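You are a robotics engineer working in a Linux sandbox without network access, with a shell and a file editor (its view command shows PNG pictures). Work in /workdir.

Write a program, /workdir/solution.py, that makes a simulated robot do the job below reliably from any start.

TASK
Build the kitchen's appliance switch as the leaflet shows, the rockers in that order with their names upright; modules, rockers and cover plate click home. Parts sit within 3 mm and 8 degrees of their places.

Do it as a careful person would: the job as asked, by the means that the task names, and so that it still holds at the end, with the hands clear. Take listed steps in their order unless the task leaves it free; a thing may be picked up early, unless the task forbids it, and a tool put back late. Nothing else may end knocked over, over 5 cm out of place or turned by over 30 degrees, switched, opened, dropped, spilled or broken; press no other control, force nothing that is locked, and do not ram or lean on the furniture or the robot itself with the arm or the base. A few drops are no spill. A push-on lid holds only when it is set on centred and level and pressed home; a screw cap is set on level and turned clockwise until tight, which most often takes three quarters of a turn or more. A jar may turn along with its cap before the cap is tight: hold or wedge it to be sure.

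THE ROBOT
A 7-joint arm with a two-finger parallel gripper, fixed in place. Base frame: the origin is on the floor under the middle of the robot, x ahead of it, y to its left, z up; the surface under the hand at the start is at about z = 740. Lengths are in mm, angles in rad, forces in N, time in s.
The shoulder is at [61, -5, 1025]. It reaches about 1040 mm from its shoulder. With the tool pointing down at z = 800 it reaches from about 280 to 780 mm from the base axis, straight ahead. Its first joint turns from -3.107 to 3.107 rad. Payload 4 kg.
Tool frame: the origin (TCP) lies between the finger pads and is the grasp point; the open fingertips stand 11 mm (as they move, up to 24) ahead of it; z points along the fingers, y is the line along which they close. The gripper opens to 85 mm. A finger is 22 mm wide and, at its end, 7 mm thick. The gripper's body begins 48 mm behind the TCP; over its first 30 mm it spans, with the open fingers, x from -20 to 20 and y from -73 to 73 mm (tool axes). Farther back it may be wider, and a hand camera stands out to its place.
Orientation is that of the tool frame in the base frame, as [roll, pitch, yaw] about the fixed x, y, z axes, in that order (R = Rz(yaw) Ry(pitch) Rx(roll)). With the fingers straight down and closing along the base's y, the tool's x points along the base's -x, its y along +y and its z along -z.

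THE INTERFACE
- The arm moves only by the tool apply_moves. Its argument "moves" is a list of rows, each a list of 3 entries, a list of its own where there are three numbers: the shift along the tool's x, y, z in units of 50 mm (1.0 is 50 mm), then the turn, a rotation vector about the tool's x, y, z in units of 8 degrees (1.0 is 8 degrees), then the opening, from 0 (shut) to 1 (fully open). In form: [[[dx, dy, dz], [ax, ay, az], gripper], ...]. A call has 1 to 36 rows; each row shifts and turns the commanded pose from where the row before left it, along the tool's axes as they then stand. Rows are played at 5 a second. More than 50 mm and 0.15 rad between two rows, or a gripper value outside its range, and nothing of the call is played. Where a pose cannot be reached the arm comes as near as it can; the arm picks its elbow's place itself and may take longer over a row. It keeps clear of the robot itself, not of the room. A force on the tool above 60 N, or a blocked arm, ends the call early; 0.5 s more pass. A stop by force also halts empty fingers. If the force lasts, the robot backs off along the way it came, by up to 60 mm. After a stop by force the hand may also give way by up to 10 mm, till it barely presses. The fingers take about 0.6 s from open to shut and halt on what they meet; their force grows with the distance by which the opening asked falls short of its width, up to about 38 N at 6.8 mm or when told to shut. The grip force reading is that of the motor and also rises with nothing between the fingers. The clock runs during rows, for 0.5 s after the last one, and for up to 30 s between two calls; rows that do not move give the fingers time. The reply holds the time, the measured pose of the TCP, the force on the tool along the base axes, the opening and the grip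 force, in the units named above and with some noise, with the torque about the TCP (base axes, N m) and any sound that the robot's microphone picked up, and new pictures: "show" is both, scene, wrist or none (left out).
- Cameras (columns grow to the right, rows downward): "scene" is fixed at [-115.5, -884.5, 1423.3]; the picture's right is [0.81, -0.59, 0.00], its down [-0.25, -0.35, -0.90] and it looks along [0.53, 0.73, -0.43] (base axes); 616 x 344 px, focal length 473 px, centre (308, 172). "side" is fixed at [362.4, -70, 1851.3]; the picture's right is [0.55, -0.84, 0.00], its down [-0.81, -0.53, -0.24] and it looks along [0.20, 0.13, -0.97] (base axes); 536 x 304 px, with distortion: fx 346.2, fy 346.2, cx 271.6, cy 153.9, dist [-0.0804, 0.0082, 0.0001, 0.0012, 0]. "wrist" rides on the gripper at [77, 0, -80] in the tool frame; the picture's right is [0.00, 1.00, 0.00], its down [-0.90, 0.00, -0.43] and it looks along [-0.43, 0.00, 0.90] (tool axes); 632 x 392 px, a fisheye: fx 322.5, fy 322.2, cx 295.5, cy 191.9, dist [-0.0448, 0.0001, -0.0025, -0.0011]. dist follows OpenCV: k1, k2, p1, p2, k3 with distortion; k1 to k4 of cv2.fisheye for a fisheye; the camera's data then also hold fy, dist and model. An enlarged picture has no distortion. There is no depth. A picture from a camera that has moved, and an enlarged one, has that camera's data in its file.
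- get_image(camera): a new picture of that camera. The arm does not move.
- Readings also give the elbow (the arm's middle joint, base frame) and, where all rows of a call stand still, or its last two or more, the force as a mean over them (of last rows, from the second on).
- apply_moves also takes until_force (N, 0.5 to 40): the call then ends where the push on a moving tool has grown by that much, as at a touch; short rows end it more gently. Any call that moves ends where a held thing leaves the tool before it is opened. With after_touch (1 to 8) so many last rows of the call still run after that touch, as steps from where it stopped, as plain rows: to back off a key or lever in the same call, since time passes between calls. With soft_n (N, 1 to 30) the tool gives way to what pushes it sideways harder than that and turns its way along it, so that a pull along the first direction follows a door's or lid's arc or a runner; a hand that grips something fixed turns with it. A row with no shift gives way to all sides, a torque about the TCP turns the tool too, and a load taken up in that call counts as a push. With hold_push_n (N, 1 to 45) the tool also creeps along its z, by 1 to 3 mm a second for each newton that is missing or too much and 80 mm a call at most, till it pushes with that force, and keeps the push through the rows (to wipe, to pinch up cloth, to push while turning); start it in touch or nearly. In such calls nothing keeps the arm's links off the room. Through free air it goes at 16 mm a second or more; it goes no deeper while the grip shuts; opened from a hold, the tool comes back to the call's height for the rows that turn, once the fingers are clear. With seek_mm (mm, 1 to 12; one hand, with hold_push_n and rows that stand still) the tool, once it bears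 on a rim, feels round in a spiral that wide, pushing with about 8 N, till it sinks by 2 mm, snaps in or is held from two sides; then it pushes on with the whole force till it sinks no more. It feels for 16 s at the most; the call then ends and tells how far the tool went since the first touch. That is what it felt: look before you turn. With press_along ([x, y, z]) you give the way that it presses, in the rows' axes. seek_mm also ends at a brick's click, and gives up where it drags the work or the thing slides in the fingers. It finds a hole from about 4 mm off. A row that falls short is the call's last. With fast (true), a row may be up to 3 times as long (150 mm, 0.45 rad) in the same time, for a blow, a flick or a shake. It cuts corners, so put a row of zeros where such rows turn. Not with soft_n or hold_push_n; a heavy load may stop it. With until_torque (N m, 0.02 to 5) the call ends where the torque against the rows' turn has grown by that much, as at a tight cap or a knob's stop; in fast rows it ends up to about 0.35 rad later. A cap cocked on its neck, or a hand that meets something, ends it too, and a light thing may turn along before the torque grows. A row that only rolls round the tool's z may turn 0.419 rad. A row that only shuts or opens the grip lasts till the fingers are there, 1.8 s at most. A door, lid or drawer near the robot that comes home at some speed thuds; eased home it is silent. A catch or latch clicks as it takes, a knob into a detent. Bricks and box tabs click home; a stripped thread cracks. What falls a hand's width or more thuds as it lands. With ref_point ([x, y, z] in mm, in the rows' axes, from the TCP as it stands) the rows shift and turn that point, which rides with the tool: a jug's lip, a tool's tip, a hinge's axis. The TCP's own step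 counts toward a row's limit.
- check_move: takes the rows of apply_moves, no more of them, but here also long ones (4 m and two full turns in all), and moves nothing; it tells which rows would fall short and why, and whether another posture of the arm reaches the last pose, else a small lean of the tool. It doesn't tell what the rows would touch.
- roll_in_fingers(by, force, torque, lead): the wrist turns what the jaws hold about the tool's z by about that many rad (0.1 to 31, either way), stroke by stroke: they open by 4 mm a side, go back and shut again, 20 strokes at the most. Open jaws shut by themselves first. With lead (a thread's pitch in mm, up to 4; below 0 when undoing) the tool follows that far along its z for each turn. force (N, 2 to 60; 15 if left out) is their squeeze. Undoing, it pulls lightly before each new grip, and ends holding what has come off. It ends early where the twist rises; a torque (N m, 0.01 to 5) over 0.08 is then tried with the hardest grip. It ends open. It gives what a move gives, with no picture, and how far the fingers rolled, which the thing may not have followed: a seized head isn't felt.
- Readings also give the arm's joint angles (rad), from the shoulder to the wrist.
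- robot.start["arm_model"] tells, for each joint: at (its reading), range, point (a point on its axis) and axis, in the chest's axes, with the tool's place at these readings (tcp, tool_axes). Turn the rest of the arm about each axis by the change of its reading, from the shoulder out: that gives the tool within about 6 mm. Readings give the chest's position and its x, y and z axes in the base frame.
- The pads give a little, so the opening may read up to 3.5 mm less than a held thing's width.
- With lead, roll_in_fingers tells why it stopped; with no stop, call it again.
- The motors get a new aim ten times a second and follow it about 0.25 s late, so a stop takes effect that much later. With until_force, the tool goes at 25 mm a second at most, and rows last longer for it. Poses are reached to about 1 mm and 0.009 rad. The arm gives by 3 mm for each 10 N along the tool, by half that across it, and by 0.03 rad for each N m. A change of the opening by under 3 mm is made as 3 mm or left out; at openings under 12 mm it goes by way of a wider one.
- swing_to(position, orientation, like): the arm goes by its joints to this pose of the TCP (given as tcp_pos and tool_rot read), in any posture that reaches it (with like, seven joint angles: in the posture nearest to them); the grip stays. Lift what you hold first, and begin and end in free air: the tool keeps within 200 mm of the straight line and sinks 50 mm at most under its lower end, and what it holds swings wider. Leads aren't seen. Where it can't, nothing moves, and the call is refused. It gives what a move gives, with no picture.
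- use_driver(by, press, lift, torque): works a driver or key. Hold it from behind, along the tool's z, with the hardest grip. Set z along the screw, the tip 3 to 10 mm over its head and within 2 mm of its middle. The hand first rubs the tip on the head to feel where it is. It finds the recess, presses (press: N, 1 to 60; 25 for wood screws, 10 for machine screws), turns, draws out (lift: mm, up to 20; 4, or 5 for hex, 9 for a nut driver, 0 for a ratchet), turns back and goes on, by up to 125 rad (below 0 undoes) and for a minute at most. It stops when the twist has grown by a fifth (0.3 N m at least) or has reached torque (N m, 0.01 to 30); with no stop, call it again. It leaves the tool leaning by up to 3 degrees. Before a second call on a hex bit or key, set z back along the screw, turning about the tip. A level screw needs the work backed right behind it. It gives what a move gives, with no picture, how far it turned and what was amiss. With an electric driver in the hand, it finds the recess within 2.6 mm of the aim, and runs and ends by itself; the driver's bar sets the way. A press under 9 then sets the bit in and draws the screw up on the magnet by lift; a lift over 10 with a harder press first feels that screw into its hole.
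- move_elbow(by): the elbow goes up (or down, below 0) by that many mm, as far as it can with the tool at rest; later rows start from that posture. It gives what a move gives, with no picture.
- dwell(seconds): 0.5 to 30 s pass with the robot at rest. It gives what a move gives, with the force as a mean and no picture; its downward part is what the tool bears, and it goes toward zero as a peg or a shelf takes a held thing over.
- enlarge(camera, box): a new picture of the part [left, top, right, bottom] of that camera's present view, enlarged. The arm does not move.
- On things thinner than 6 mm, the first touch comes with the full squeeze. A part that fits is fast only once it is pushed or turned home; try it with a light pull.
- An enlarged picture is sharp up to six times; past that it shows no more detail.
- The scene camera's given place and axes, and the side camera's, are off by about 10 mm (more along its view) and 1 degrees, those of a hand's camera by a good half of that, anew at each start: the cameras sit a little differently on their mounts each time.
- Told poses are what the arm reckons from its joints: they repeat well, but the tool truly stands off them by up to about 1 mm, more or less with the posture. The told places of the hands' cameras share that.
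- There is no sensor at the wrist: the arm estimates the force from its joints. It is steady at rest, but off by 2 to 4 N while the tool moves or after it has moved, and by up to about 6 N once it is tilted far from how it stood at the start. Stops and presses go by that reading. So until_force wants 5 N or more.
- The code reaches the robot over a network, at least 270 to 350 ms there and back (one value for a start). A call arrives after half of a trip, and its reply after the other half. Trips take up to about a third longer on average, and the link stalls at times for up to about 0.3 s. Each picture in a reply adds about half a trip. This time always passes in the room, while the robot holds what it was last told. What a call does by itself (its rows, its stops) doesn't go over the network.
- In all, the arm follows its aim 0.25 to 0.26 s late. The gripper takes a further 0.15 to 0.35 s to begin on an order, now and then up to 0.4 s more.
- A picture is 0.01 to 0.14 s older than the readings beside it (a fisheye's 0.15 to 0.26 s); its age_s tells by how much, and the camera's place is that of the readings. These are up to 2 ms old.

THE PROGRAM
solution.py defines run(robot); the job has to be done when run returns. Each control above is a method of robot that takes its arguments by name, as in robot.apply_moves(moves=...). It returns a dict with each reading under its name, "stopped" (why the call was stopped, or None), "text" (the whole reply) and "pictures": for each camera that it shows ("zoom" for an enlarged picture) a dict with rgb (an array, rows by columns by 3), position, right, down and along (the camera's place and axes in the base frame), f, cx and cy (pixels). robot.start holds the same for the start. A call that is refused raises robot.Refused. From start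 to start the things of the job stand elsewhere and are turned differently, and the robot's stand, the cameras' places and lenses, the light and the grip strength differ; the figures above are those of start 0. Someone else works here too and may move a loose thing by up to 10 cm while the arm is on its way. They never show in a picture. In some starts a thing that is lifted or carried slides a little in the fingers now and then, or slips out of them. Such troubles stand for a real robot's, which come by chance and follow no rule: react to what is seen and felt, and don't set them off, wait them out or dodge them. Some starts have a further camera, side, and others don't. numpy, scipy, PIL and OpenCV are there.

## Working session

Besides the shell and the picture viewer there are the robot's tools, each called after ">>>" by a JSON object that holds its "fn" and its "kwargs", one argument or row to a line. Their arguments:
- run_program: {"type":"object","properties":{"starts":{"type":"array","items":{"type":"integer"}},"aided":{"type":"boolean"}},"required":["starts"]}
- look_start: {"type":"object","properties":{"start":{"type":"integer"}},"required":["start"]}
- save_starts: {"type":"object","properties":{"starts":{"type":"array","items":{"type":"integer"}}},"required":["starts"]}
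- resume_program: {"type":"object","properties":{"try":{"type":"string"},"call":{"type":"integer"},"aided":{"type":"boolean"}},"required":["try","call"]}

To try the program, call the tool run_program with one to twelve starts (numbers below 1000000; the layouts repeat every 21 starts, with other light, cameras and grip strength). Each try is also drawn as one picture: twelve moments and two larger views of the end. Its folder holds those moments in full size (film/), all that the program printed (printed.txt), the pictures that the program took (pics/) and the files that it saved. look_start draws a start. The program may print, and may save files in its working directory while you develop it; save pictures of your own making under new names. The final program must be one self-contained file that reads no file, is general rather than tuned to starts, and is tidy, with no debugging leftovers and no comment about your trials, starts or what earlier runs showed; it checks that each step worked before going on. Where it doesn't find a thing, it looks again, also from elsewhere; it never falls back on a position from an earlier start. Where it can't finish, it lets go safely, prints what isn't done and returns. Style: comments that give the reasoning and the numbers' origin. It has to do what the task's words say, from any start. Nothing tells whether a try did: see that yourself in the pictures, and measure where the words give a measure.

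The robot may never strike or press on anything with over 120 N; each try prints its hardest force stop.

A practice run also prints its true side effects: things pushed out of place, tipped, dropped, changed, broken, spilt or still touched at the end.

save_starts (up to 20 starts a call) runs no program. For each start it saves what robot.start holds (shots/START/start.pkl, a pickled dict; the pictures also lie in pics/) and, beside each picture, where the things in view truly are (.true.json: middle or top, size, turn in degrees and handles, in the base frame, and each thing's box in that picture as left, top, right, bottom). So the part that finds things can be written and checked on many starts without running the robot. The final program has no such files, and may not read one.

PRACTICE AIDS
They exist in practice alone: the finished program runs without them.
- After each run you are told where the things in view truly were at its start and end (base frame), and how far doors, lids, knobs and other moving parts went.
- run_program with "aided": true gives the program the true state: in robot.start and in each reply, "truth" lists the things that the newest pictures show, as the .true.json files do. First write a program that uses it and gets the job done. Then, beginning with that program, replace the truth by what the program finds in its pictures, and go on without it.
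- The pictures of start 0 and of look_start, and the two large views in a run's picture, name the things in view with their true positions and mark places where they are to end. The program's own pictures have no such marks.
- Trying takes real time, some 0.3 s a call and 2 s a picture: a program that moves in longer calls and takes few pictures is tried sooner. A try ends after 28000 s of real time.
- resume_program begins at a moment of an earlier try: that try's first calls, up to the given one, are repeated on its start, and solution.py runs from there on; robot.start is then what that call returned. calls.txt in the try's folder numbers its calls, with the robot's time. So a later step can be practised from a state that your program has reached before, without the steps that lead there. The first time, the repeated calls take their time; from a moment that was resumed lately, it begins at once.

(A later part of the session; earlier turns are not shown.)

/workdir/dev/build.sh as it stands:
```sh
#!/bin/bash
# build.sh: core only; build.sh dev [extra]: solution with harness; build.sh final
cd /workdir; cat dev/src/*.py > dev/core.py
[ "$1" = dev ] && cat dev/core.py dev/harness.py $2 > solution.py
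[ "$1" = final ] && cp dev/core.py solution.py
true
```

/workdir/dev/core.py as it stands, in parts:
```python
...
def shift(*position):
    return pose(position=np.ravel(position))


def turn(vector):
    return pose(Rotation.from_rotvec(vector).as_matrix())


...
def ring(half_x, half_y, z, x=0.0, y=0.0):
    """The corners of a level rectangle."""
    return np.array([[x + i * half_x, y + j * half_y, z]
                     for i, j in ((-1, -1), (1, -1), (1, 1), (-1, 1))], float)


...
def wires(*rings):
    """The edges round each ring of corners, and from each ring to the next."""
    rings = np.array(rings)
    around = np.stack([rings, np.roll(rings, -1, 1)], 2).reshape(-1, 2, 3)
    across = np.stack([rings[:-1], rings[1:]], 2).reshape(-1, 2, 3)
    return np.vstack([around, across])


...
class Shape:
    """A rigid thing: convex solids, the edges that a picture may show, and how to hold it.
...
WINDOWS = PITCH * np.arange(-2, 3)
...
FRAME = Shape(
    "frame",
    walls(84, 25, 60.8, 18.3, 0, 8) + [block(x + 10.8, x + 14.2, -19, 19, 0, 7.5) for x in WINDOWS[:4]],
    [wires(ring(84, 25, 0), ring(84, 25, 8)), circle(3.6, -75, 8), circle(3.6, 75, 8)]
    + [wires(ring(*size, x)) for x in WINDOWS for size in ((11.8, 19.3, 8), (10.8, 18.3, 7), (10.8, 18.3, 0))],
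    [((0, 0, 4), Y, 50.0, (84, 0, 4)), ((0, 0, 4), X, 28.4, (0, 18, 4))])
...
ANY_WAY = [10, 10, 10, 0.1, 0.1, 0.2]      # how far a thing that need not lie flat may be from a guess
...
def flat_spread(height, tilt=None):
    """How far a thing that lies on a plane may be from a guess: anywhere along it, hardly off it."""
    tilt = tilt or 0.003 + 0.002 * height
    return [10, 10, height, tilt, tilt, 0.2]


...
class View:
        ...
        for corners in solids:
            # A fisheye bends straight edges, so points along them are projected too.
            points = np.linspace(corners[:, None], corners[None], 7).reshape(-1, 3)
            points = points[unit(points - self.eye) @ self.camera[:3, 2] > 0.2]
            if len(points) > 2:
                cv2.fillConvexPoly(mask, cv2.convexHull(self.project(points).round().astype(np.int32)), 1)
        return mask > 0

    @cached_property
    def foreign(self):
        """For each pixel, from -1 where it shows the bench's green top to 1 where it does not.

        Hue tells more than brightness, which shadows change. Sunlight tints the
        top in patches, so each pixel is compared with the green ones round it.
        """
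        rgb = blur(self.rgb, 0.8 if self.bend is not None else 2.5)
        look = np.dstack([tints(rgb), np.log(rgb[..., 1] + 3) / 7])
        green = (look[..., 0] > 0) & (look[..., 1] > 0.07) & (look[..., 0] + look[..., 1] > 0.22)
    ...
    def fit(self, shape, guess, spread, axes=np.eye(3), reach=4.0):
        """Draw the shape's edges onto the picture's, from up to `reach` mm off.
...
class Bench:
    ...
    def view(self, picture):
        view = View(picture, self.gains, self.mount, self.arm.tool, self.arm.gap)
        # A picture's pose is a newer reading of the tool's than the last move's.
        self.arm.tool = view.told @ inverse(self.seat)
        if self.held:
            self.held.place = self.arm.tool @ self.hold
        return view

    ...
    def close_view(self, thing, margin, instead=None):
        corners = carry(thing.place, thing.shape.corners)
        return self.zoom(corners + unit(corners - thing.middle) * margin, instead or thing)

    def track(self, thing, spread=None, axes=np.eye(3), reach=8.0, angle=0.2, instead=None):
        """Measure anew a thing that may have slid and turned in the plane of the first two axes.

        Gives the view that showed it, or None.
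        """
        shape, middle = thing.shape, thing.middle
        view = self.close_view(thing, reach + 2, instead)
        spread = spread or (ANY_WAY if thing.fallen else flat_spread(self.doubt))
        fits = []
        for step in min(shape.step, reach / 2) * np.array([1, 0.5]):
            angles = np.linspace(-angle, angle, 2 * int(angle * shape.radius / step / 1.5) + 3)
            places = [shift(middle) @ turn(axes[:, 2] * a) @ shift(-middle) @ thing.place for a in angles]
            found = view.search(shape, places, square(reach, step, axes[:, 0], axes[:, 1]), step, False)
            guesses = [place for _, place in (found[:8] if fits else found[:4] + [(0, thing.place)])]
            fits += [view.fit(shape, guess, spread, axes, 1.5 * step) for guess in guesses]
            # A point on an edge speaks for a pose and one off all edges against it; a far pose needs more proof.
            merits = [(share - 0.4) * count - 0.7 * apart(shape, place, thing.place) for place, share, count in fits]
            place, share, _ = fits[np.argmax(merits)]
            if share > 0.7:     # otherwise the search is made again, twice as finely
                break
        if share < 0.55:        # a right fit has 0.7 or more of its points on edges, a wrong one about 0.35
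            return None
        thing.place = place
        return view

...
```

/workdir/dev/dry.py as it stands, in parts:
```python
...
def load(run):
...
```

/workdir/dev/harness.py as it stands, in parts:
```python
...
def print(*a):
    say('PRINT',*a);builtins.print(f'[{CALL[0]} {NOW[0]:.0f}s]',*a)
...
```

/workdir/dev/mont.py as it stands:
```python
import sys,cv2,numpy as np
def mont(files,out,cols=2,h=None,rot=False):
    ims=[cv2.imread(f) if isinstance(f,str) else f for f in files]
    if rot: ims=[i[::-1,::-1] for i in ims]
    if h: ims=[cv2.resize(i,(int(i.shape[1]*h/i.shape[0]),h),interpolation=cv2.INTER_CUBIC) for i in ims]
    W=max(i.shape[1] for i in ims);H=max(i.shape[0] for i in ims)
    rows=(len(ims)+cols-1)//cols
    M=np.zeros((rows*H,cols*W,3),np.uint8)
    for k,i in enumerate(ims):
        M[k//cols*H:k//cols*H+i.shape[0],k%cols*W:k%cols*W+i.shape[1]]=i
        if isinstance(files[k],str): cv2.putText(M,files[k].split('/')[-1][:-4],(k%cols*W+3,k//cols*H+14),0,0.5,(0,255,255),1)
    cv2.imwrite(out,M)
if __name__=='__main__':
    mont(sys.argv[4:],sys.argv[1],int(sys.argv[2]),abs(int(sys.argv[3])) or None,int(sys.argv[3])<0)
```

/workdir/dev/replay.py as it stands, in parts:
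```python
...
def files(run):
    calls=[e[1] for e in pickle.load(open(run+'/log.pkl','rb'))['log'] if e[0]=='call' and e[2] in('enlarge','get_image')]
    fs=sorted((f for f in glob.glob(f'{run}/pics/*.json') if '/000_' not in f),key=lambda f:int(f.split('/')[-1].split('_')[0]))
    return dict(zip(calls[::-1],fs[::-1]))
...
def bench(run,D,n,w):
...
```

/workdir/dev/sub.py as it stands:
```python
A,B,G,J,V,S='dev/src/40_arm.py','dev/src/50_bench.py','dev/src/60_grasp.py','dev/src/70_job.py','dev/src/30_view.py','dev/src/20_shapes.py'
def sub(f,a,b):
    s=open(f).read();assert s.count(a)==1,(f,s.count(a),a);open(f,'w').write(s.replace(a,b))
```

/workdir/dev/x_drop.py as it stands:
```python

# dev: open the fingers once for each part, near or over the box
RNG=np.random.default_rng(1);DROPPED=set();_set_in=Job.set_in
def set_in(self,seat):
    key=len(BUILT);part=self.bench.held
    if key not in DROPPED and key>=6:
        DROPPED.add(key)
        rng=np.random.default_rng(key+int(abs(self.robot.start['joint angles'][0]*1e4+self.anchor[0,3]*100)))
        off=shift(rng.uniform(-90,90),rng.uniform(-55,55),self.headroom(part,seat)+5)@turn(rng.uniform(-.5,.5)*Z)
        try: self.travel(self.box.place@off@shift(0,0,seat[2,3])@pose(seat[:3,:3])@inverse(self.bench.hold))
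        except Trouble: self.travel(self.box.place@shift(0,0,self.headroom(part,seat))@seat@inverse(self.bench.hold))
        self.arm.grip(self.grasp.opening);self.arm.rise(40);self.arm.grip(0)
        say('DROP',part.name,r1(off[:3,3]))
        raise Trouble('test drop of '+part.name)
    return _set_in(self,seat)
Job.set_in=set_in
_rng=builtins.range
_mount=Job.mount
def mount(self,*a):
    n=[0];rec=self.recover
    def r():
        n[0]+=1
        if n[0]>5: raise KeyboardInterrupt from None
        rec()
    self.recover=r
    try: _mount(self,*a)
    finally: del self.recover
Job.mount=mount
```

View /workdir/runs/027_start4/film.png

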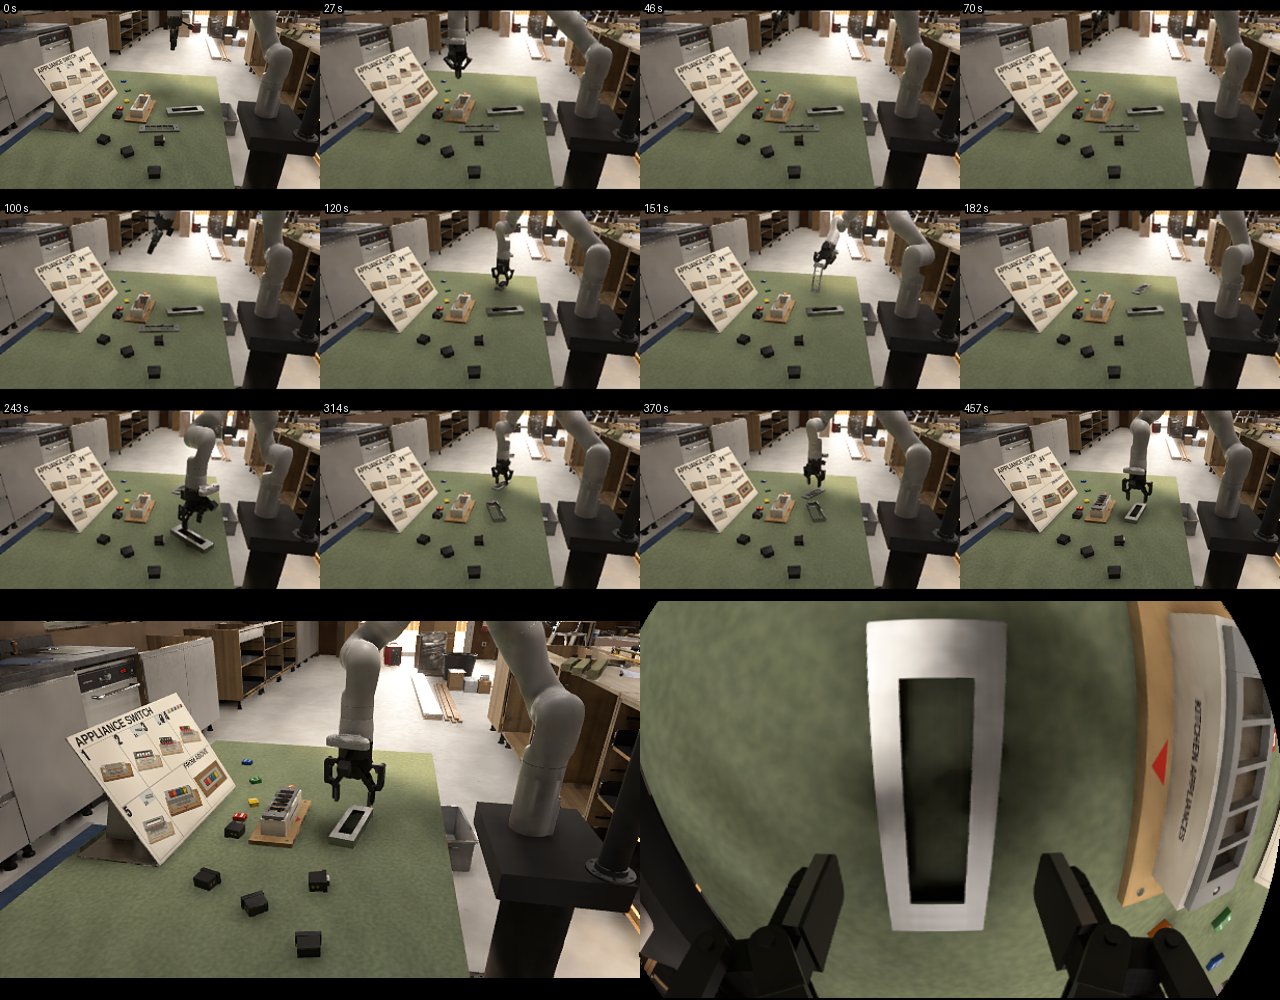

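```bash
cd /workdir; cat > dev/t_side.py <<'E'
import sys;sys.path.insert(0,'dev')
from replay import *
OVER=shift(0,0,8)@turn(np.pi*X)
for run in sorted(sum([glob.glob('runs/'+g) for g in sys.argv[1:]],[])):
    try: D=pickle.load(open(run+'/log.pkl','rb'))
    except Exception: continue
    out=[]
    for e in D['log']:
        if e[0]=='track' and e[3]=='frame' and e[6] is not None and e[2]['held'] is None and e[6][2,3]<770 and e[1] in files(run):
            b=bench(run,D,e[1],e[2]);t=b.things[e[2]['index'][0]];t.place=e[6]
            v=b.close_view(t,10)
            s=[v.fit(FRAME,p,flat_spread(1),reach=1.5)[1] for p in (t.place,t.place@OVER)]
            if t.place[2,2]<0: s=s[::-1]
            out.append(f'{s[0]:.2f}/{s[1]:.2f}')
    print(run[5:],*out)
E
OMP_NUM_THREADS=1 python dev/t_side.py '027*' '026*' '025*' '022*' '016*' 2>&1 | tail -45
```

```text
016_start13 0.80/0.83
016_start14 0.79/0.83
016_start15 0.82/0.79
016_start16 0.81/0.84
016_start17 0.76/0.84
016_start18
016_start19 0.78/0.81
016_start20 0.77/0.81
022_start116 0.73/0.75 0.74/0.78 0.75/0.82 0.69/0.63 0.69/0.79 0.78/0.81
022_start130
022_start171 0.79/0.83
022_start18 0.82/0.80
022_start185 0.71/0.82
022_start190 0.73/0.82 0.71/0.84 0.74/0.81
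022_start193 0.81/0.83
022_start195 0.73/0.78
025_start200 0.75/0.80
025_start201 0.74/0.75
025_start202 0.77/0.81
025_start203 0.75/0.82
025_start204 0.74/0.79
025_start205 0.78/0.82
025_start206 0.74/0.82
025_start207 0.79/0.82
025_start208 0.76/0.81
025_start209 0.83/0.85
025_start210 0.81/0.83
025_start211 0.78/0.78 0.76/0.79 0.82/0.83
026_start212 0.67/0.73
026_start213 0.73/0.82
026_start214 0.80/0.82
026_start215 0.71/0.81
026_start216 0.79/0.80
026_start217 0.82/0.81
026_start218 0.72/0.78
026_start219 0.81/0.84
026_start220 0.79/0.80 0.81/0.82
027_start4 0.73/0.78 0.74/0.79 0.76/0.84 0.53/0.83 0.61/0.83 0.59/0.82 0.59/0.82 0.60/0.83 0.57/0.80
027_start8 0.72/0.80 0.73/0.80 0.76/0.77 0.76/0.75 0.52/0.88 0.56/0.82
```

```bash
cd /workdir; python - <<'E'
import sys;sys.path.insert(0,'dev')
from replay import *
F=files('runs/027_start4');G=files('runs/027_start8')
D=pickle.load(open('runs/027_start8/log.pkl','rb'))
c=[e[1] for e in D['log'] if e[0]=='track' and e[3]=='frame' and e[2]['held'] is None];print(c)
mont([F[n][:-5]+'.png' for n in (46,58,136)]+[G[n][:-5]+'.png' for n in (c[0],c[1],c[-2])],'dev/a.png',3,560)
E
```

```text
[57, 69, 73, 96, 110, 146, 163]
```

View /workdir/dev/a.png

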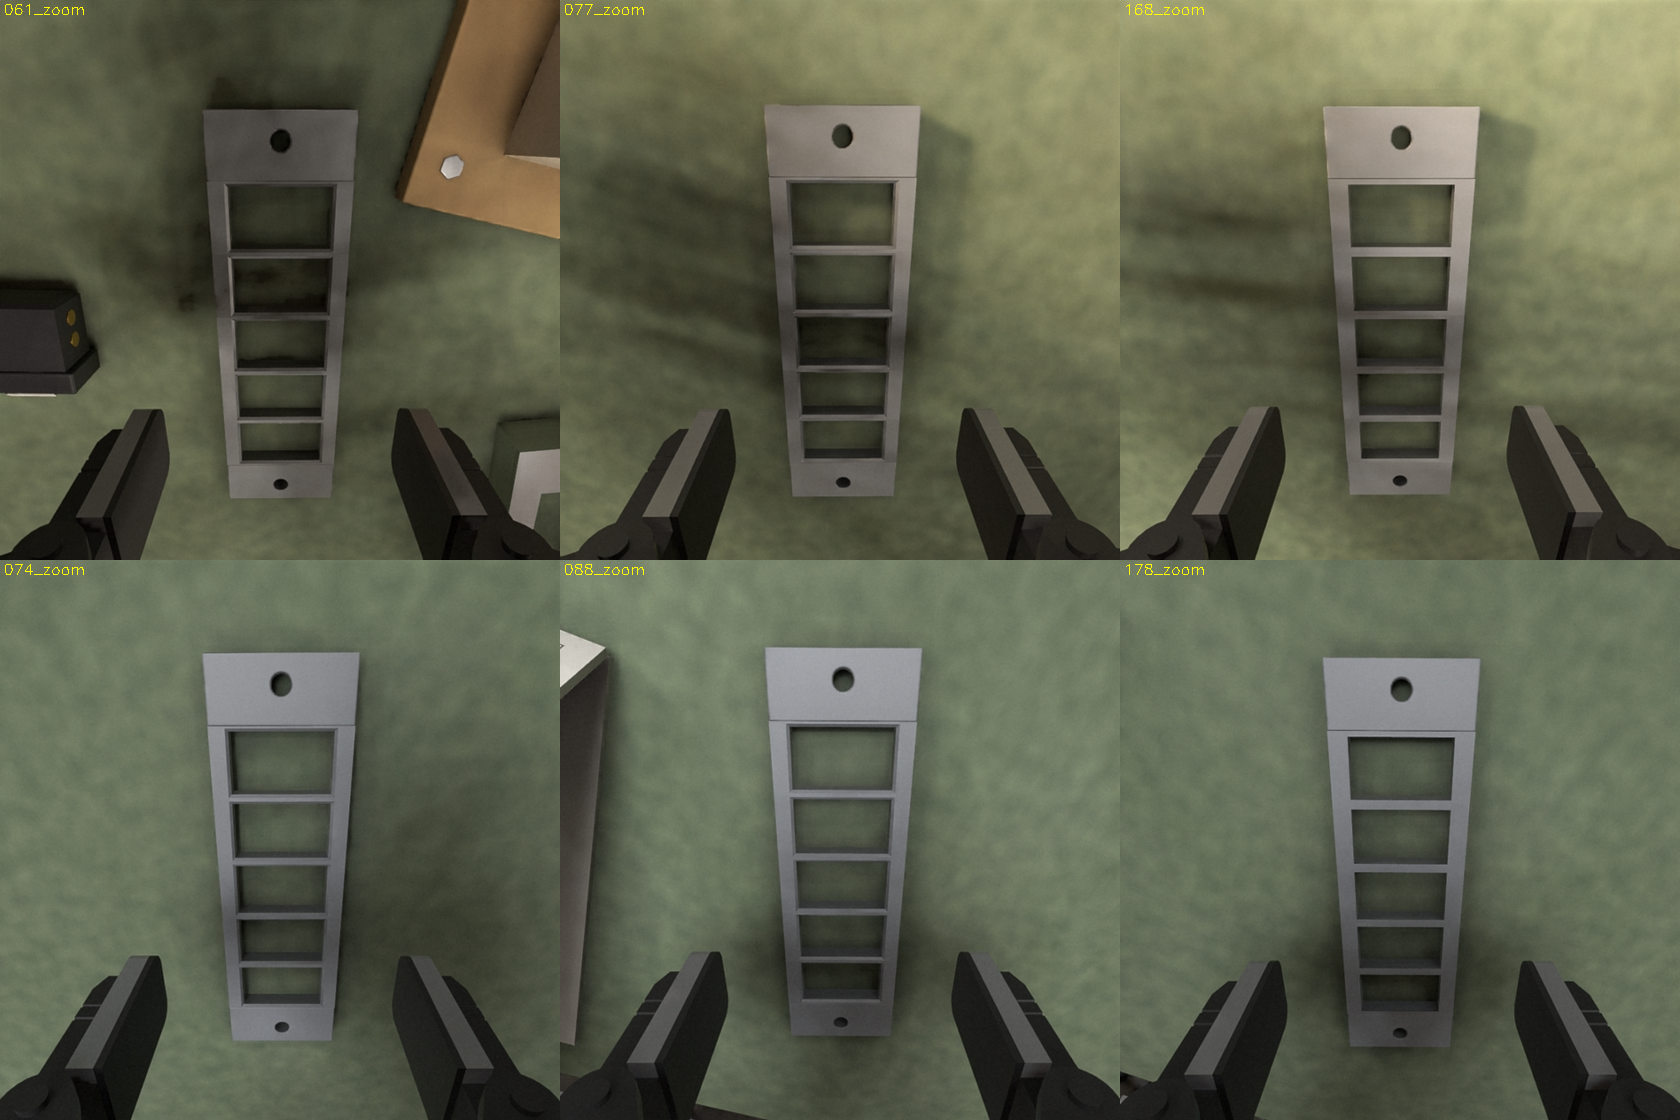

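```bash
cd /workdir; cat > dev/t_side.py <<'E'
import sys;sys.path.insert(0,'dev')
from replay import *
OVER=shift(0,0,8)@turn(np.pi*X)
RIM=Shape('rim',FRAME.solids,[wires(ring(11.8,19.3,8,x)) for x in WINDOWS])
for run in sorted(sum([glob.glob('runs/'+g) for g in sys.argv[1:]],[])):
    try: D=pickle.load(open(run+'/log.pkl','rb'))
    except Exception: continue
    out=[]
    for e in D['log']:
        if e[0]=='track' and e[3]=='frame' and e[6] is not None and e[2]['held'] is None and e[6][2,3]<770 and e[1] in files(run):
            b=bench(run,D,e[1],e[2]);t=b.things[e[2]['index'][0]];t.place=e[6]
            v=b.close_view(t,10)
            up=t.place if t.place[2,2]>0 else t.place@OVER
            s=[v.fit(FRAME,p,flat_spread(1),reach=1.5) for p in (up,up@OVER)]
            r=[v.fit(RIM,p,[1e-3]*3+[1e-5]*3,reach=.1)[1] for p in (s[0][0],s[1][0]@OVER)]
            out.append(f'{s[0][1]/s[1][1]:.2f}|{r[0]:.2f}|{r[1]:.2f}')
    print(run[5:],*out)
E
OMP_NUM_THREADS=1 python dev/t_side.py '027*' '026*' '025*' '022*'  2>&1 | tail -45
```

```text
022_start116 0.97|0.62|0.50 0.94|0.59|0.49 0.91|0.55|0.41 1.08|0.56|0.49 0.88|0.31|0.29 0.96|0.66|0.50
022_start130
022_start171 0.96|0.67|0.53
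022_start18 1.03|0.80|0.60
022_start185 0.87|0.42|0.34
022_start190 0.90|0.37|0.31 0.85|0.29|0.22 0.91|0.55|0.46
022_start193 0.98|0.71|0.54
022_start195 0.93|0.56|0.45
025_start200 0.94|0.59|0.43
025_start201 0.98|0.63|0.45
025_start202 0.95|0.59|0.37
025_start203 0.91|0.54|0.49
025_start204 0.93|0.59|0.45
025_start205 0.95|0.64|0.45
025_start206 0.90|0.53|0.45
025_start207 0.97|0.66|0.54
025_start208 0.93|0.59|0.54
025_start209 0.98|0.73|0.48
025_start210 0.97|0.72|0.51
025_start211 1.00|0.65|0.51 0.96|0.61|0.44 0.99|0.78|0.65
026_start212 0.91|0.46|0.33
026_start213 0.88|0.47|0.37
026_start214 0.97|0.68|0.50
026_start215 0.88|0.45|0.33
026_start216 0.99|0.69|0.48
026_start217 1.00|0.72|0.52
026_start218 0.92|0.50|0.32
026_start219 0.96|0.69|0.45
026_start220 0.99|0.73|0.57 0.99|0.76|0.62
027_start4 0.94|0.61|0.49 0.93|0.55|0.34 0.91|0.54|0.41 0.64|0.32|0.16 0.73|0.25|0.13 0.71|0.14|0.09 0.72|0.20|0.13 0.72|0.20|0.12 0.71|0.16|0.12
027_start8 0.90|0.48|0.32 0.92|0.55|0.34 0.99|0.73|0.62 1.01|0.73|0.57 0.59|0.27|0.15 0.69|0.15|0.10
```

```bash
cd /workdir; cat > /tmp/e2.py <<'E'
import sys;sys.path.insert(0,'dev')
from sub import *
sub(V,'''    @cached_property
    def clear_foreign(self):''','''    def either_face(self, place, spread):
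        """The frame's pose and share, decided between its two faces: only the upper one has chamfered windows."""
        turned = place @ shift(2 * FRAME.middle) @ turn(np.pi * X)
        places = sorted((place, turned), key=lambda place: place[:3, 2] @ (place[:3, 3] - self.eye))
        upper, lower = (self.fit(FRAME, place, spread, reach=1.5)[:2] for place in places)
        # From close by, faint chamfers cost a fit up to 15 % of its share, and lacking ones over 25 %.
        return upper if upper[1] > 0.78 * lower[1] else lower

    @cached_property
    def clear_foreign(self):''')
sub(B,'''        spread = spread or (ANY_WAY if thing.fallen else flat_spread(self.doubt))
''','''        lying, spread = spread is None, spread or (ANY_WAY if thing.fallen else flat_spread(self.doubt))
''')
sub(B,'''        if share < 0.55:        # a right''','''        if shape is FRAME and lying:
            place, share = view.either_face(place, spread)
        if share < 0.55:        # a right''')
E
python /tmp/e2.py; dev/build.sh dev dev/x_flip.py
```

```text
(no output)
```

>>> {"fn": "run_program", "kwargs": {
  "starts": [4,11,16,190]
}}

```text
start 4: the program ran to its end; ended at 445 s after 213 calls; force stops 0; side effects: none; picture: runs/028_start4/film.png
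truly, at the start (base frame, mm): grid frame middle [536.0, 223.0, 744.0], turned 12.0 degrees; switch module middle [746.0, 156.0, 752.0], turned 172.0 degrees; switch module middle [518.0, 320.0, 752.0], turned 11.0 degrees; switch module middle [506.0, 488.0, 752.0], turned 103.0 degrees; switch module middle [731.0, 351.0, 752.0], turned 74.0 degrees; switch module middle [619.0, 406.0, 752.0], turned 130.0 degrees; red hob rocker middle [759.0, 82.0, 746.0], turned -88.0 degrees; orange oven rocker middle [670.0, -110.0, 746.0], turned -139.0 degrees; blue fridge rocker middle [863.0, -296.0, 746.0], turned 86.0 degrees; green washer rocker middle [791.0, -152.0, 746.0], turned -52.0 degrees; yellow hood rocker middle [751.0, -5.0, 746.0], turned -153.0 degrees; steel cover plate middle [440.0, 58.0, 750.0], turned 18.0 degrees
truly, at the end (base frame, mm): grid frame middle [650.0, 80.0, 796.0], turned -90.0 degrees; switch module middle [746.0, 156.0, 752.0], turned 172.0 degrees; switch module middle [518.0, 320.0, 752.0], turned 11.0 degrees; switch module middle [506.0, 488.0, 752.0], turned 103.0 degrees; switch module middle [731.0, 351.0, 752.0], turned 74.0 degrees; switch module middle [619.0, 406.0, 752.0], turned 130.0 degrees; red hob rocker middle [759.0, 82.0, 746.0], turned -88.0 degrees; orange oven rocker middle [670.0, -110.0, 746.0], turned -139.0 degrees; blue fridge rocker middle [863.0, -296.0, 746.0], turned 86.0 degrees; green washer rocker middle [791.0, -152.0, 746.0], turned -52.0 degrees; yellow hood rocker middle [751.0, -5.0, 746.0], turned -153.0 degrees; steel cover plate middle [560.0, -161.0, 750.0], turned 140.0 degrees
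[91 204s] frame [[-0.0, -0.0, -1.0]]
[139 301s] cover [[-0.0, 0.0, -1.0]]
[179 378s] frame mounted
[205 435s] cover fetched
calls 213 t 444.8 cpu 73

start 11: the program ran to its end; ended at 457 s after 215 calls; force stops 0; side effects: none; picture: runs/028_start11/film.png
truly, at the start (base frame, mm): grid frame middle [484.0, 512.0, 744.0], turned -104.0 degrees; switch module middle [524.0, 349.0, 752.0], turned -48.0 degrees; switch module middle [472.0, 115.0, 752.0], turned 79.0 degrees; switch module middle [539.0, 188.0, 752.0], turned 1.0 degrees; switch module middle [700.0, 453.0, 752.0], turned 128.0 degrees; switch module middle [751.0, 560.0, 752.0], turned 159.0 degrees; red hob rocker middle [701.0, -89.0, 746.0], turned 88.0 degrees; orange oven rocker middle [415.0, -30.0, 746.0], turned 118.0 degrees; blue fridge rocker middle [790.0, -257.0, 746.0], turned -155.0 degrees; green washer rocker middle [534.0, 71.0, 746.0], turned -20.0 degrees; yellow hood rocker middle [639.0, -83.0, 746.0], turned 171.0 degrees; steel cover plate middle [585.0, -266.0, 750.0], turned 9.0 degrees
truly, at the end (base frame, mm): grid frame middle [650.0, 130.0, 796.0], turned -90.0 degrees; switch module middle [524.0, 349.0, 752.0], turned -48.0 degrees; switch module middle [472.0, 115.0, 752.0], turned 79.0 degrees; switch module middle [539.0, 188.0, 752.0], turned 1.0 degrees; switch module middle [700.0, 453.0, 752.0], turned 128.0 degrees; switch module middle [751.0, 560.0, 752.0], turned 159.0 degrees; red hob rocker middle [701.0, -89.0, 746.0], turned 88.0 degrees; orange oven rocker middle [415.0, -30.0, 746.0], turned 118.0 degrees; blue fridge rocker middle [790.0, -257.0, 746.0], turned -155.0 degrees; green washer rocker middle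 [534.0, 71.0, 746.0], turned -20.0 degrees; yellow hood rocker middle [639.0, -83.0, 746.0], turned 171.0 degrees; steel cover plate middle [560.0, -159.0, 750.0], turned 140.0 degrees; appliance switch leaflet middle [899.0, 73.0, 873.0], turned -89.0 degrees
[86 199s] frame [[-0.0, 0.0, -1.0]]
[136 298s] cover [[0.0, 0.0, -1.0]]
[179 390s] frame mounted
[206 446s] cover fetched
calls 215 t 456.6 cpu 100

start 16: the program ran to its end; ended at 487 s after 231 calls; force stops 0; side effects: none; picture: runs/028_start16/film.png
truly, at the start (base frame, mm): grid frame middle [719.0, -185.0, 744.0], turned -85.0 degrees; switch module middle [553.0, -497.0, 752.0], turned -110.0 degrees; switch module middle [491.0, -380.0, 752.0], turned 0.0 degrees; switch module middle [479.0, -94.0, 752.0], turned 180.0 degrees; switch module middle [724.0, -340.0, 752.0], turned -8.0 degrees; switch module middle [551.0, -215.0, 752.0], turned 94.0 degrees; red hob rocker middle [502.0, 113.0, 746.0], turned 76.0 degrees; orange oven rocker middle [466.0, -21.0, 746.0], turned -53.0 degrees; blue fridge rocker middle [608.0, 168.0, 746.0], turned -3.0 degrees; green washer rocker middle [516.0, 363.0, 746.0], turned 71.0 degrees; yellow hood rocker middle [572.0, 118.0, 746.0], turned 98.0 degrees; steel cover plate middle [733.0, 103.0, 750.0], turned -22.0 degrees; appliance switch leaflet middle [322.0, -18.0, 873.0], turned 89.0 degrees
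truly, at the end (base frame, mm): grid frame middle [600.0, -30.0, 796.0], turned -90.0 degrees; switch module middle [553.0, -497.0, 752.0], turned -110.0 degrees; switch module middle [490.0, -381.0, 752.0], turned 3.0 degrees; switch module middle [479.0, -94.0, 752.0], turned 180.0 degrees; switch module middle [724.0, -340.0, 752.0], turned -8.0 degrees; switch module middle [551.0, -215.0, 752.0], turned 94.0 degrees; red hob rocker middle [502.0, 113.0, 746.0], turned 76.0 degrees; orange oven rocker middle [466.0, -21.0, 746.0], turned -53.0 degrees; blue fridge rocker middle [608.0, 168.0, 746.0], turned -3.0 degrees; green washer rocker middle [516.0, 363.0, 746.0], turned 71.0 degrees; yellow hood rocker middle [572.0, 118.0, 746.0], turned 98.0 degrees; steel cover plate middle [680.0, 280.0, 750.0], turned -40.0 degrees
[63 150s] dev the arm did not get there (stopped in row 11: the held thing left the tool; the commanded pose is now the measured one)
[118 264s] frame [[-0.0, -0.0, -1.0]]
[158 342s] cover [[0.0, 0.0, -1.0]]
[197 418s] frame mounted
[223 477s] cover fetched
calls 231 t 486.4 cpu 116

start 190: the program ran to its end; ended at 436 s after 212 calls; force stops 0; side effects: none; picture: runs/028_start190/film.png
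truly, at the start (base frame, mm): grid frame middle [819.0, -1.0, 744.0], turned -94.0 degrees; switch module middle [460.0, 76.0, 752.0], turned 40.0 degrees; switch module middle [544.0, -92.0, 752.0], turned -124.0 degrees; switch module middle [486.0, 318.0, 752.0], turned 81.0 degrees; switch module middle [558.0, -11.0, 752.0], turned -29.0 degrees; switch module middle [481.0, 158.0, 752.0], turned 36.0 degrees; red hob rocker middle [523.0, 419.0, 746.0], turned -10.0 degrees; orange oven rocker middle [468.0, 528.0, 746.0], turned -34.0 degrees; blue fridge rocker middle [742.0, 286.0, 746.0], turned -155.0 degrees; green washer rocker middle [285.0, 548.0, 746.0], turned -25.0 degrees; yellow hood rocker middle [475.0, 599.0, 746.0], turned 86.0 degrees; steel cover plate middle [698.0, 525.0, 750.0], turned -80.0 degrees; appliance switch leaflet middle [308.0, 251.0, 873.0], turned 91.0 degrees
truly, at the end (base frame, mm): grid frame middle [600.0, 270.0, 796.0], turned -90.0 degrees; switch module middle [460.0, 76.0, 752.0], turned 40.0 degrees; switch module middle [544.0, -92.0, 752.0], turned -124.0 degrees; switch module middle [486.0, 318.0, 752.0], turned 81.0 degrees; switch module middle [558.0, -11.0, 752.0], turned -29.0 degrees; switch module middle [481.0, 158.0, 752.0], turned 36.0 degrees; red hob rocker middle [523.0, 419.0, 746.0], turned -10.0 degrees; orange oven rocker middle [468.0, 528.0, 746.0], turned -34.0 degrees; blue fridge rocker middle [742.0, 286.0, 746.0], turned -155.0 degrees; green washer rocker middle [285.0, 548.0, 746.0], turned -25.0 degrees; yellow hood rocker middle [475.0, 599.0, 746.0], turned 86.0 degrees; steel cover plate middle [601.0, -201.0, 750.0], turned -140.0 degrees
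[91 203s] frame [[0.0, 0.0, 1.0]]
[96 228s] dev the fingers met something over the cover
[101 233s] dev the cover is no longer where it was
[150 319s] cover [[-0.0, 0.0, 1.0]]
[156 333s] Trying again: the frame must be taken another way.
[195 408s] frame mounted
[204 426s] cover fetched
calls 212 t 435.3 cpu 100
```

```bash
cd /workdir; awk '/PRINT frame \[/{f=1} f' runs/028_start190/dev.txt | grep -v "apply_moves . \|scan" | cut -c1-185 | sed -n 1,70p; grep -n -B8 "met something" runs/028_start190/dev.txt | cut -c1-200
```

```text
[ 91  202.9] PRINT frame [[0.0, 0.0, 1.0]]
[ 91  202.9] relocation cover ('cost', np.float64(1.25), 'w', 25.5, 'lean', 18) 0.7
[ 91  202.9] > take ['cover']
[ 94  222.2] track cover True moved [-1.15, 0.68, 0.63] [-0.1, 0.1, -0.0] 0.82 0.32
[ 96  227.9] PRINT dev the fingers met something over the cover
[ 96  227.9] > recover []
[ 98  229.4] relocation cover ('cost', np.float64(1.39), 'w', 25.5, 'lean', 27) 0.83
[ 98  229.4] > take ['cover']
[101  232.6] track cover False moved [0.0, 0.0, 0.0] [0.0, 0.0, 0.0] 0.27 0.77
[101  232.6] PRINT dev the cover is no longer where it was
[101  232.6] > recover []
[106  239.6] recognise ['frame', 'cover'] [731.0, 477.0] -> cover [727.9, 471.6, 740.5, -0.4, -0.2, 100.3] 0.79 4.05
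[107  239.6] relocation cover ('cost', np.float64(1.25), 'w', 25.5, 'lean', 18) 2.31
[107  239.6] > take ['cover']
[110  250.8] track cover True moved [-1.02, 0.24, 0.3] [0.3, 0.0, -0.2] 0.77 0.34
[112  256.9]     apply_moves 10 {'until_force': 8} tcp [735.2, 396.0, 771.3] F [0.8, 0.7, -0.1] gap 39.7 0.0   q [0.65, 1.22, 0.25, 0.69, -0.13, 0.94, -0.37]
[114  259.8] > park []
[115  259.8] track cover True moved [1.0, -0.27, 0.13] [-0.0, 0.0, 0.4] 0.85 0.23
[116  264.9]     apply_moves 13  tcp [725.6, 84.9, 796.3] F [1.7, 0.8, -1.3] gap 25.2 43.7   q [0.18, 0.9, 0.11, 1.34, -0.17, 0.6, 0.17]
[117  264.9] track cover True moved [0.82, -0.28, 0.89] [-0.1, 0.1, 0.2] 0.83 0.24
[124  274.6] track cover True moved [1.26, 0.98, 0.85] [0.4, -0.2, -0.4] 0.77 0.43
[124  274.6] relocation cover ('cost', np.float64(0.08), 'w', 58.0, 'lean', 0) 0.41
[124  274.6] > take ['cover']
[125  279.8]     apply_moves 13  tcp [717.6, 161.2, 823.2] F [0.8, -0.2, -1.7] gap 72.0 0.0   q [0.17, 1.12, -0.22, 0.72, 0.2, 1.32, 1.41]
[127  279.8] track cover True moved [0.16, -0.56, 0.47] [-0.1, 0.0, 0.0] 0.9 0.48
[132  290.3] > park []
[133  290.3] track cover True moved [-0.76, -0.56, 0.15] [-0.2, -0.0, -0.1] 0.87 0.26
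[134  295.5]     apply_moves 15  tcp [597.6, -198.1, 788.9] F [0.3, 0.2, -0.8] gap 58.0 43.4   q [-0.36, 0.88, -0.02, 1.35, 0.02, 0.9, 1.04]
[137  298.1] track cover True moved [0.46, 0.45, 0.07] [-0.1, -0.1, 0.1] 0.88 0.22
[142  305.5] track cover True moved [0.94, 0.42, 1.09] [-0.0, -0.1, 0.0] 0.92 0.37
[143  309.9]     apply_moves 13  tcp [553.5, 247.5, 1048.3] F [0.8, 0.9, -0.8] gap 85.3 0.2   q [0.44, 0.3, -0.03, 1.59, 0.0, 0.82, 0.0]
[145  309.9] fallen 0
[145  309.9] > survey []
[148  318.6]     apply_moves 12  tcp [501.7, -441.7, 1125.7] F [1.2, 0.1, -1.0] gap 0.0 35.1   q [-0.56, 0.46, 0.41, 1.13, -0.24, 1.17, 0.16]
[150  318.6] recognise ['frame', 'cover'] [601.0, -194.0] -> cover [599.4, -199.5, 741.0, 0.0, 0.0, -140.1] 0.9 3.67
[150  318.6] PRINT cover [[-0.0, 0.0, 1.0]]
[150  318.6] > mount ['frame']
[151  328.3]     apply_moves 19  tcp [553.7, 248.2, 1047.8] F [1.5, 0.6, -0.9] gap 85.3 0.1   q [0.41, 0.3, -0.07, 1.59, 0.02, 0.81, -0.01]
[153  328.3] > take ['frame']
[154  333.2]     apply_moves 12  tcp [721.9, -42.3, 822.3] F [0.8, 1.4, -0.5] gap 64.5 0.0   q [0.04, 1.06, 0.29, 0.85, -0.26, 1.26, -0.7]
[156  333.2] track frame True moved [-2.63, -0.96, 9.31] [-179.7, -0.0, 0.3] 0.88 1.17
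[156  333.2] PRINT Trying again: the frame must be taken another way.
[156  333.2] > recover []
[158  337.6] relocation frame ('cost', np.float64(1.58), 'w', 50.0, 'lean', 55) 0.3
[158  337.6] > take ['frame']
[160  345.4]     move_elbow 0 {'by': 200} tcp [675.6, 13.3, 824.3] F [1.1, -0.9, -0.1] gap 64.5 0.0   q 
[162  345.4] track frame True moved [-0.01, -0.14, 0.24] [-0.0, 0.0, 0.0] 0.88 0.75
[164  351.9]     apply_moves 10 {'until_force': 8} tcp [676.0, 13.0, 763.2] F [1.7, -1.4, 0.5] gap 64.5 0.1   q [0.62, 1.09, 0.3, 1.65, 1.32, 0.69, -2.57]
[166  355.2] > park []
[167  355.2] track frame True moved [0.23, -0.46, 0.91] [-0.3, 0.1, 0.2] 0.92 0.31
[168  362.2]     apply_moves 24  tcp [734.4, 105.3, 909.4] F [0.1, 1.3, -2.5] gap 50.0 43.4   q [-0.6, 1.04, -0.88, 1.36, -0.15, 0.6, -1.79]
[169  365.0]     move_elbow 0 {'by': 200} tcp [734.2, 104.8, 910.2] F [-0.2, 1.0, -2.4] gap 50.0 43.6   q 
[170  365.0] track frame True moved [0.0, 0.21, 0.4] [-0.2, -0.2, 0.0] 0.85 0.29
[173  376.4]     apply_moves 11 {'until_force': 20} tcp [681.0, 13.4, 777.2] F [0.3, 1.1, 1.5] gap 50.0 43.6   q [-0.54, 1.07, -0.29, 1.51, -1.03, 0.75, -0.85]
[176  379.6] track frame True moved [-0.96, -0.13, 0.52] [-0.1, -0.0, 0.1] 0.88 0.72
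[176  379.6] > take ['frame']
[179  383.4] track frame True moved [0.2, -0.27, -0.12] [-0.3, 0.0, 0.1] 0.76 0.7
[183  392.5] > set_in []
[184  395.4]     apply_moves 10  tcp [599.0, 270.2, 835.1] F [1.3, 0.4, -1.3] gap 50.0 43.3   q [0.59, 0.89, 0.28, 1.19, -0.24, 1.1, -1.87]
[185  395.4] track frame True moved [0.28, 0.18, -1.42] [0.4, -0.0, -0.0] 0.82 0.28
[186  395.4] locate [-0.1, 0.2, 0.0, -1.7, -4.3, 0.9] 0.86 136 0.11
[194  408.5] locate [0.0, 0.3, -0.0, -2.3, -2.4, -0.2] 0.87 178 0.11
[195  408.5] track frame True moved [0.34, -0.43, 0.58] [-0.1, 0.3, 0.1] 0.75 0.27
[195  408.5] PRINT frame mounted
[195  408.5] > take ['cover']
[196  413.5]     apply_moves 13  tcp [600.6, -200.6, 825.0] F [-0.4, 0.5, -0.2] gap 71.6 0.1   q [-0.11, 0.87, 0.47, 1.32, -0.41, 1.05, -1.79]
[197  414.9]     move_elbow 0 {'by': 200} tcp [600.6, -200.2, 825.0] F [-0.1, 0.7, -0.2] gap 71.6 0.1   q 
[199  414.9] recognise ['rocker'] [644.0, -162.0] -> None None 0.46 1.2
[200  414.9] track cover True moved [-0.73, 0.38, 0.31] [-0.0, -0.1, 0.0] 0.94 0.28
[204  425.9] PRINT cover fetched
104-[ 91  202.9] PRINT frame [[0.0, 0.0, 1.0]]
105-[ 91  202.9] relocation cover ('cost', np.float64(1.25), 'w', 25.5, 'lean', 18) 0.7
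106-[ 91  202.9] > take ['cover']
107-[ 92  222.2]     apply_moves 9  tcp [706.6, 450.3, 830.0] F [0.5, 0.6, -1.1] gap 40.3 0.1   q [0.73, 1.19, 0.27, 0.57, -0.11, 1.1, -0.45]
108-[ 93  222.2] scan 14 -> 14 0.27
109-[ 94  222.2] track cover True moved [-1.15, 0.68, 0.63] [-0.1, 0.1, -0.0] 0.82 0.32
110-[ 95  225.2]     apply_moves 2  tcp [706.0, 449.0, 815.4] F [0.7, 0.7, -0.6] gap 40.3 0.1   q 
111-[ 96  227.9]     apply_moves 9 {'until_force': 8} tcp [705.8, 448.6, 784.9] F [0.5, 0.8, 0.1] gap 40.3 0.2  stopped in row 9: the force on the tool changed by as much as was asked; the commanded p
112:[ 96  227.9] PRINT dev the fingers met something over the cover
```

```bash
cd /workdir; dev/build.sh dev dev/x_drop.py
```

```text
(no output)
```

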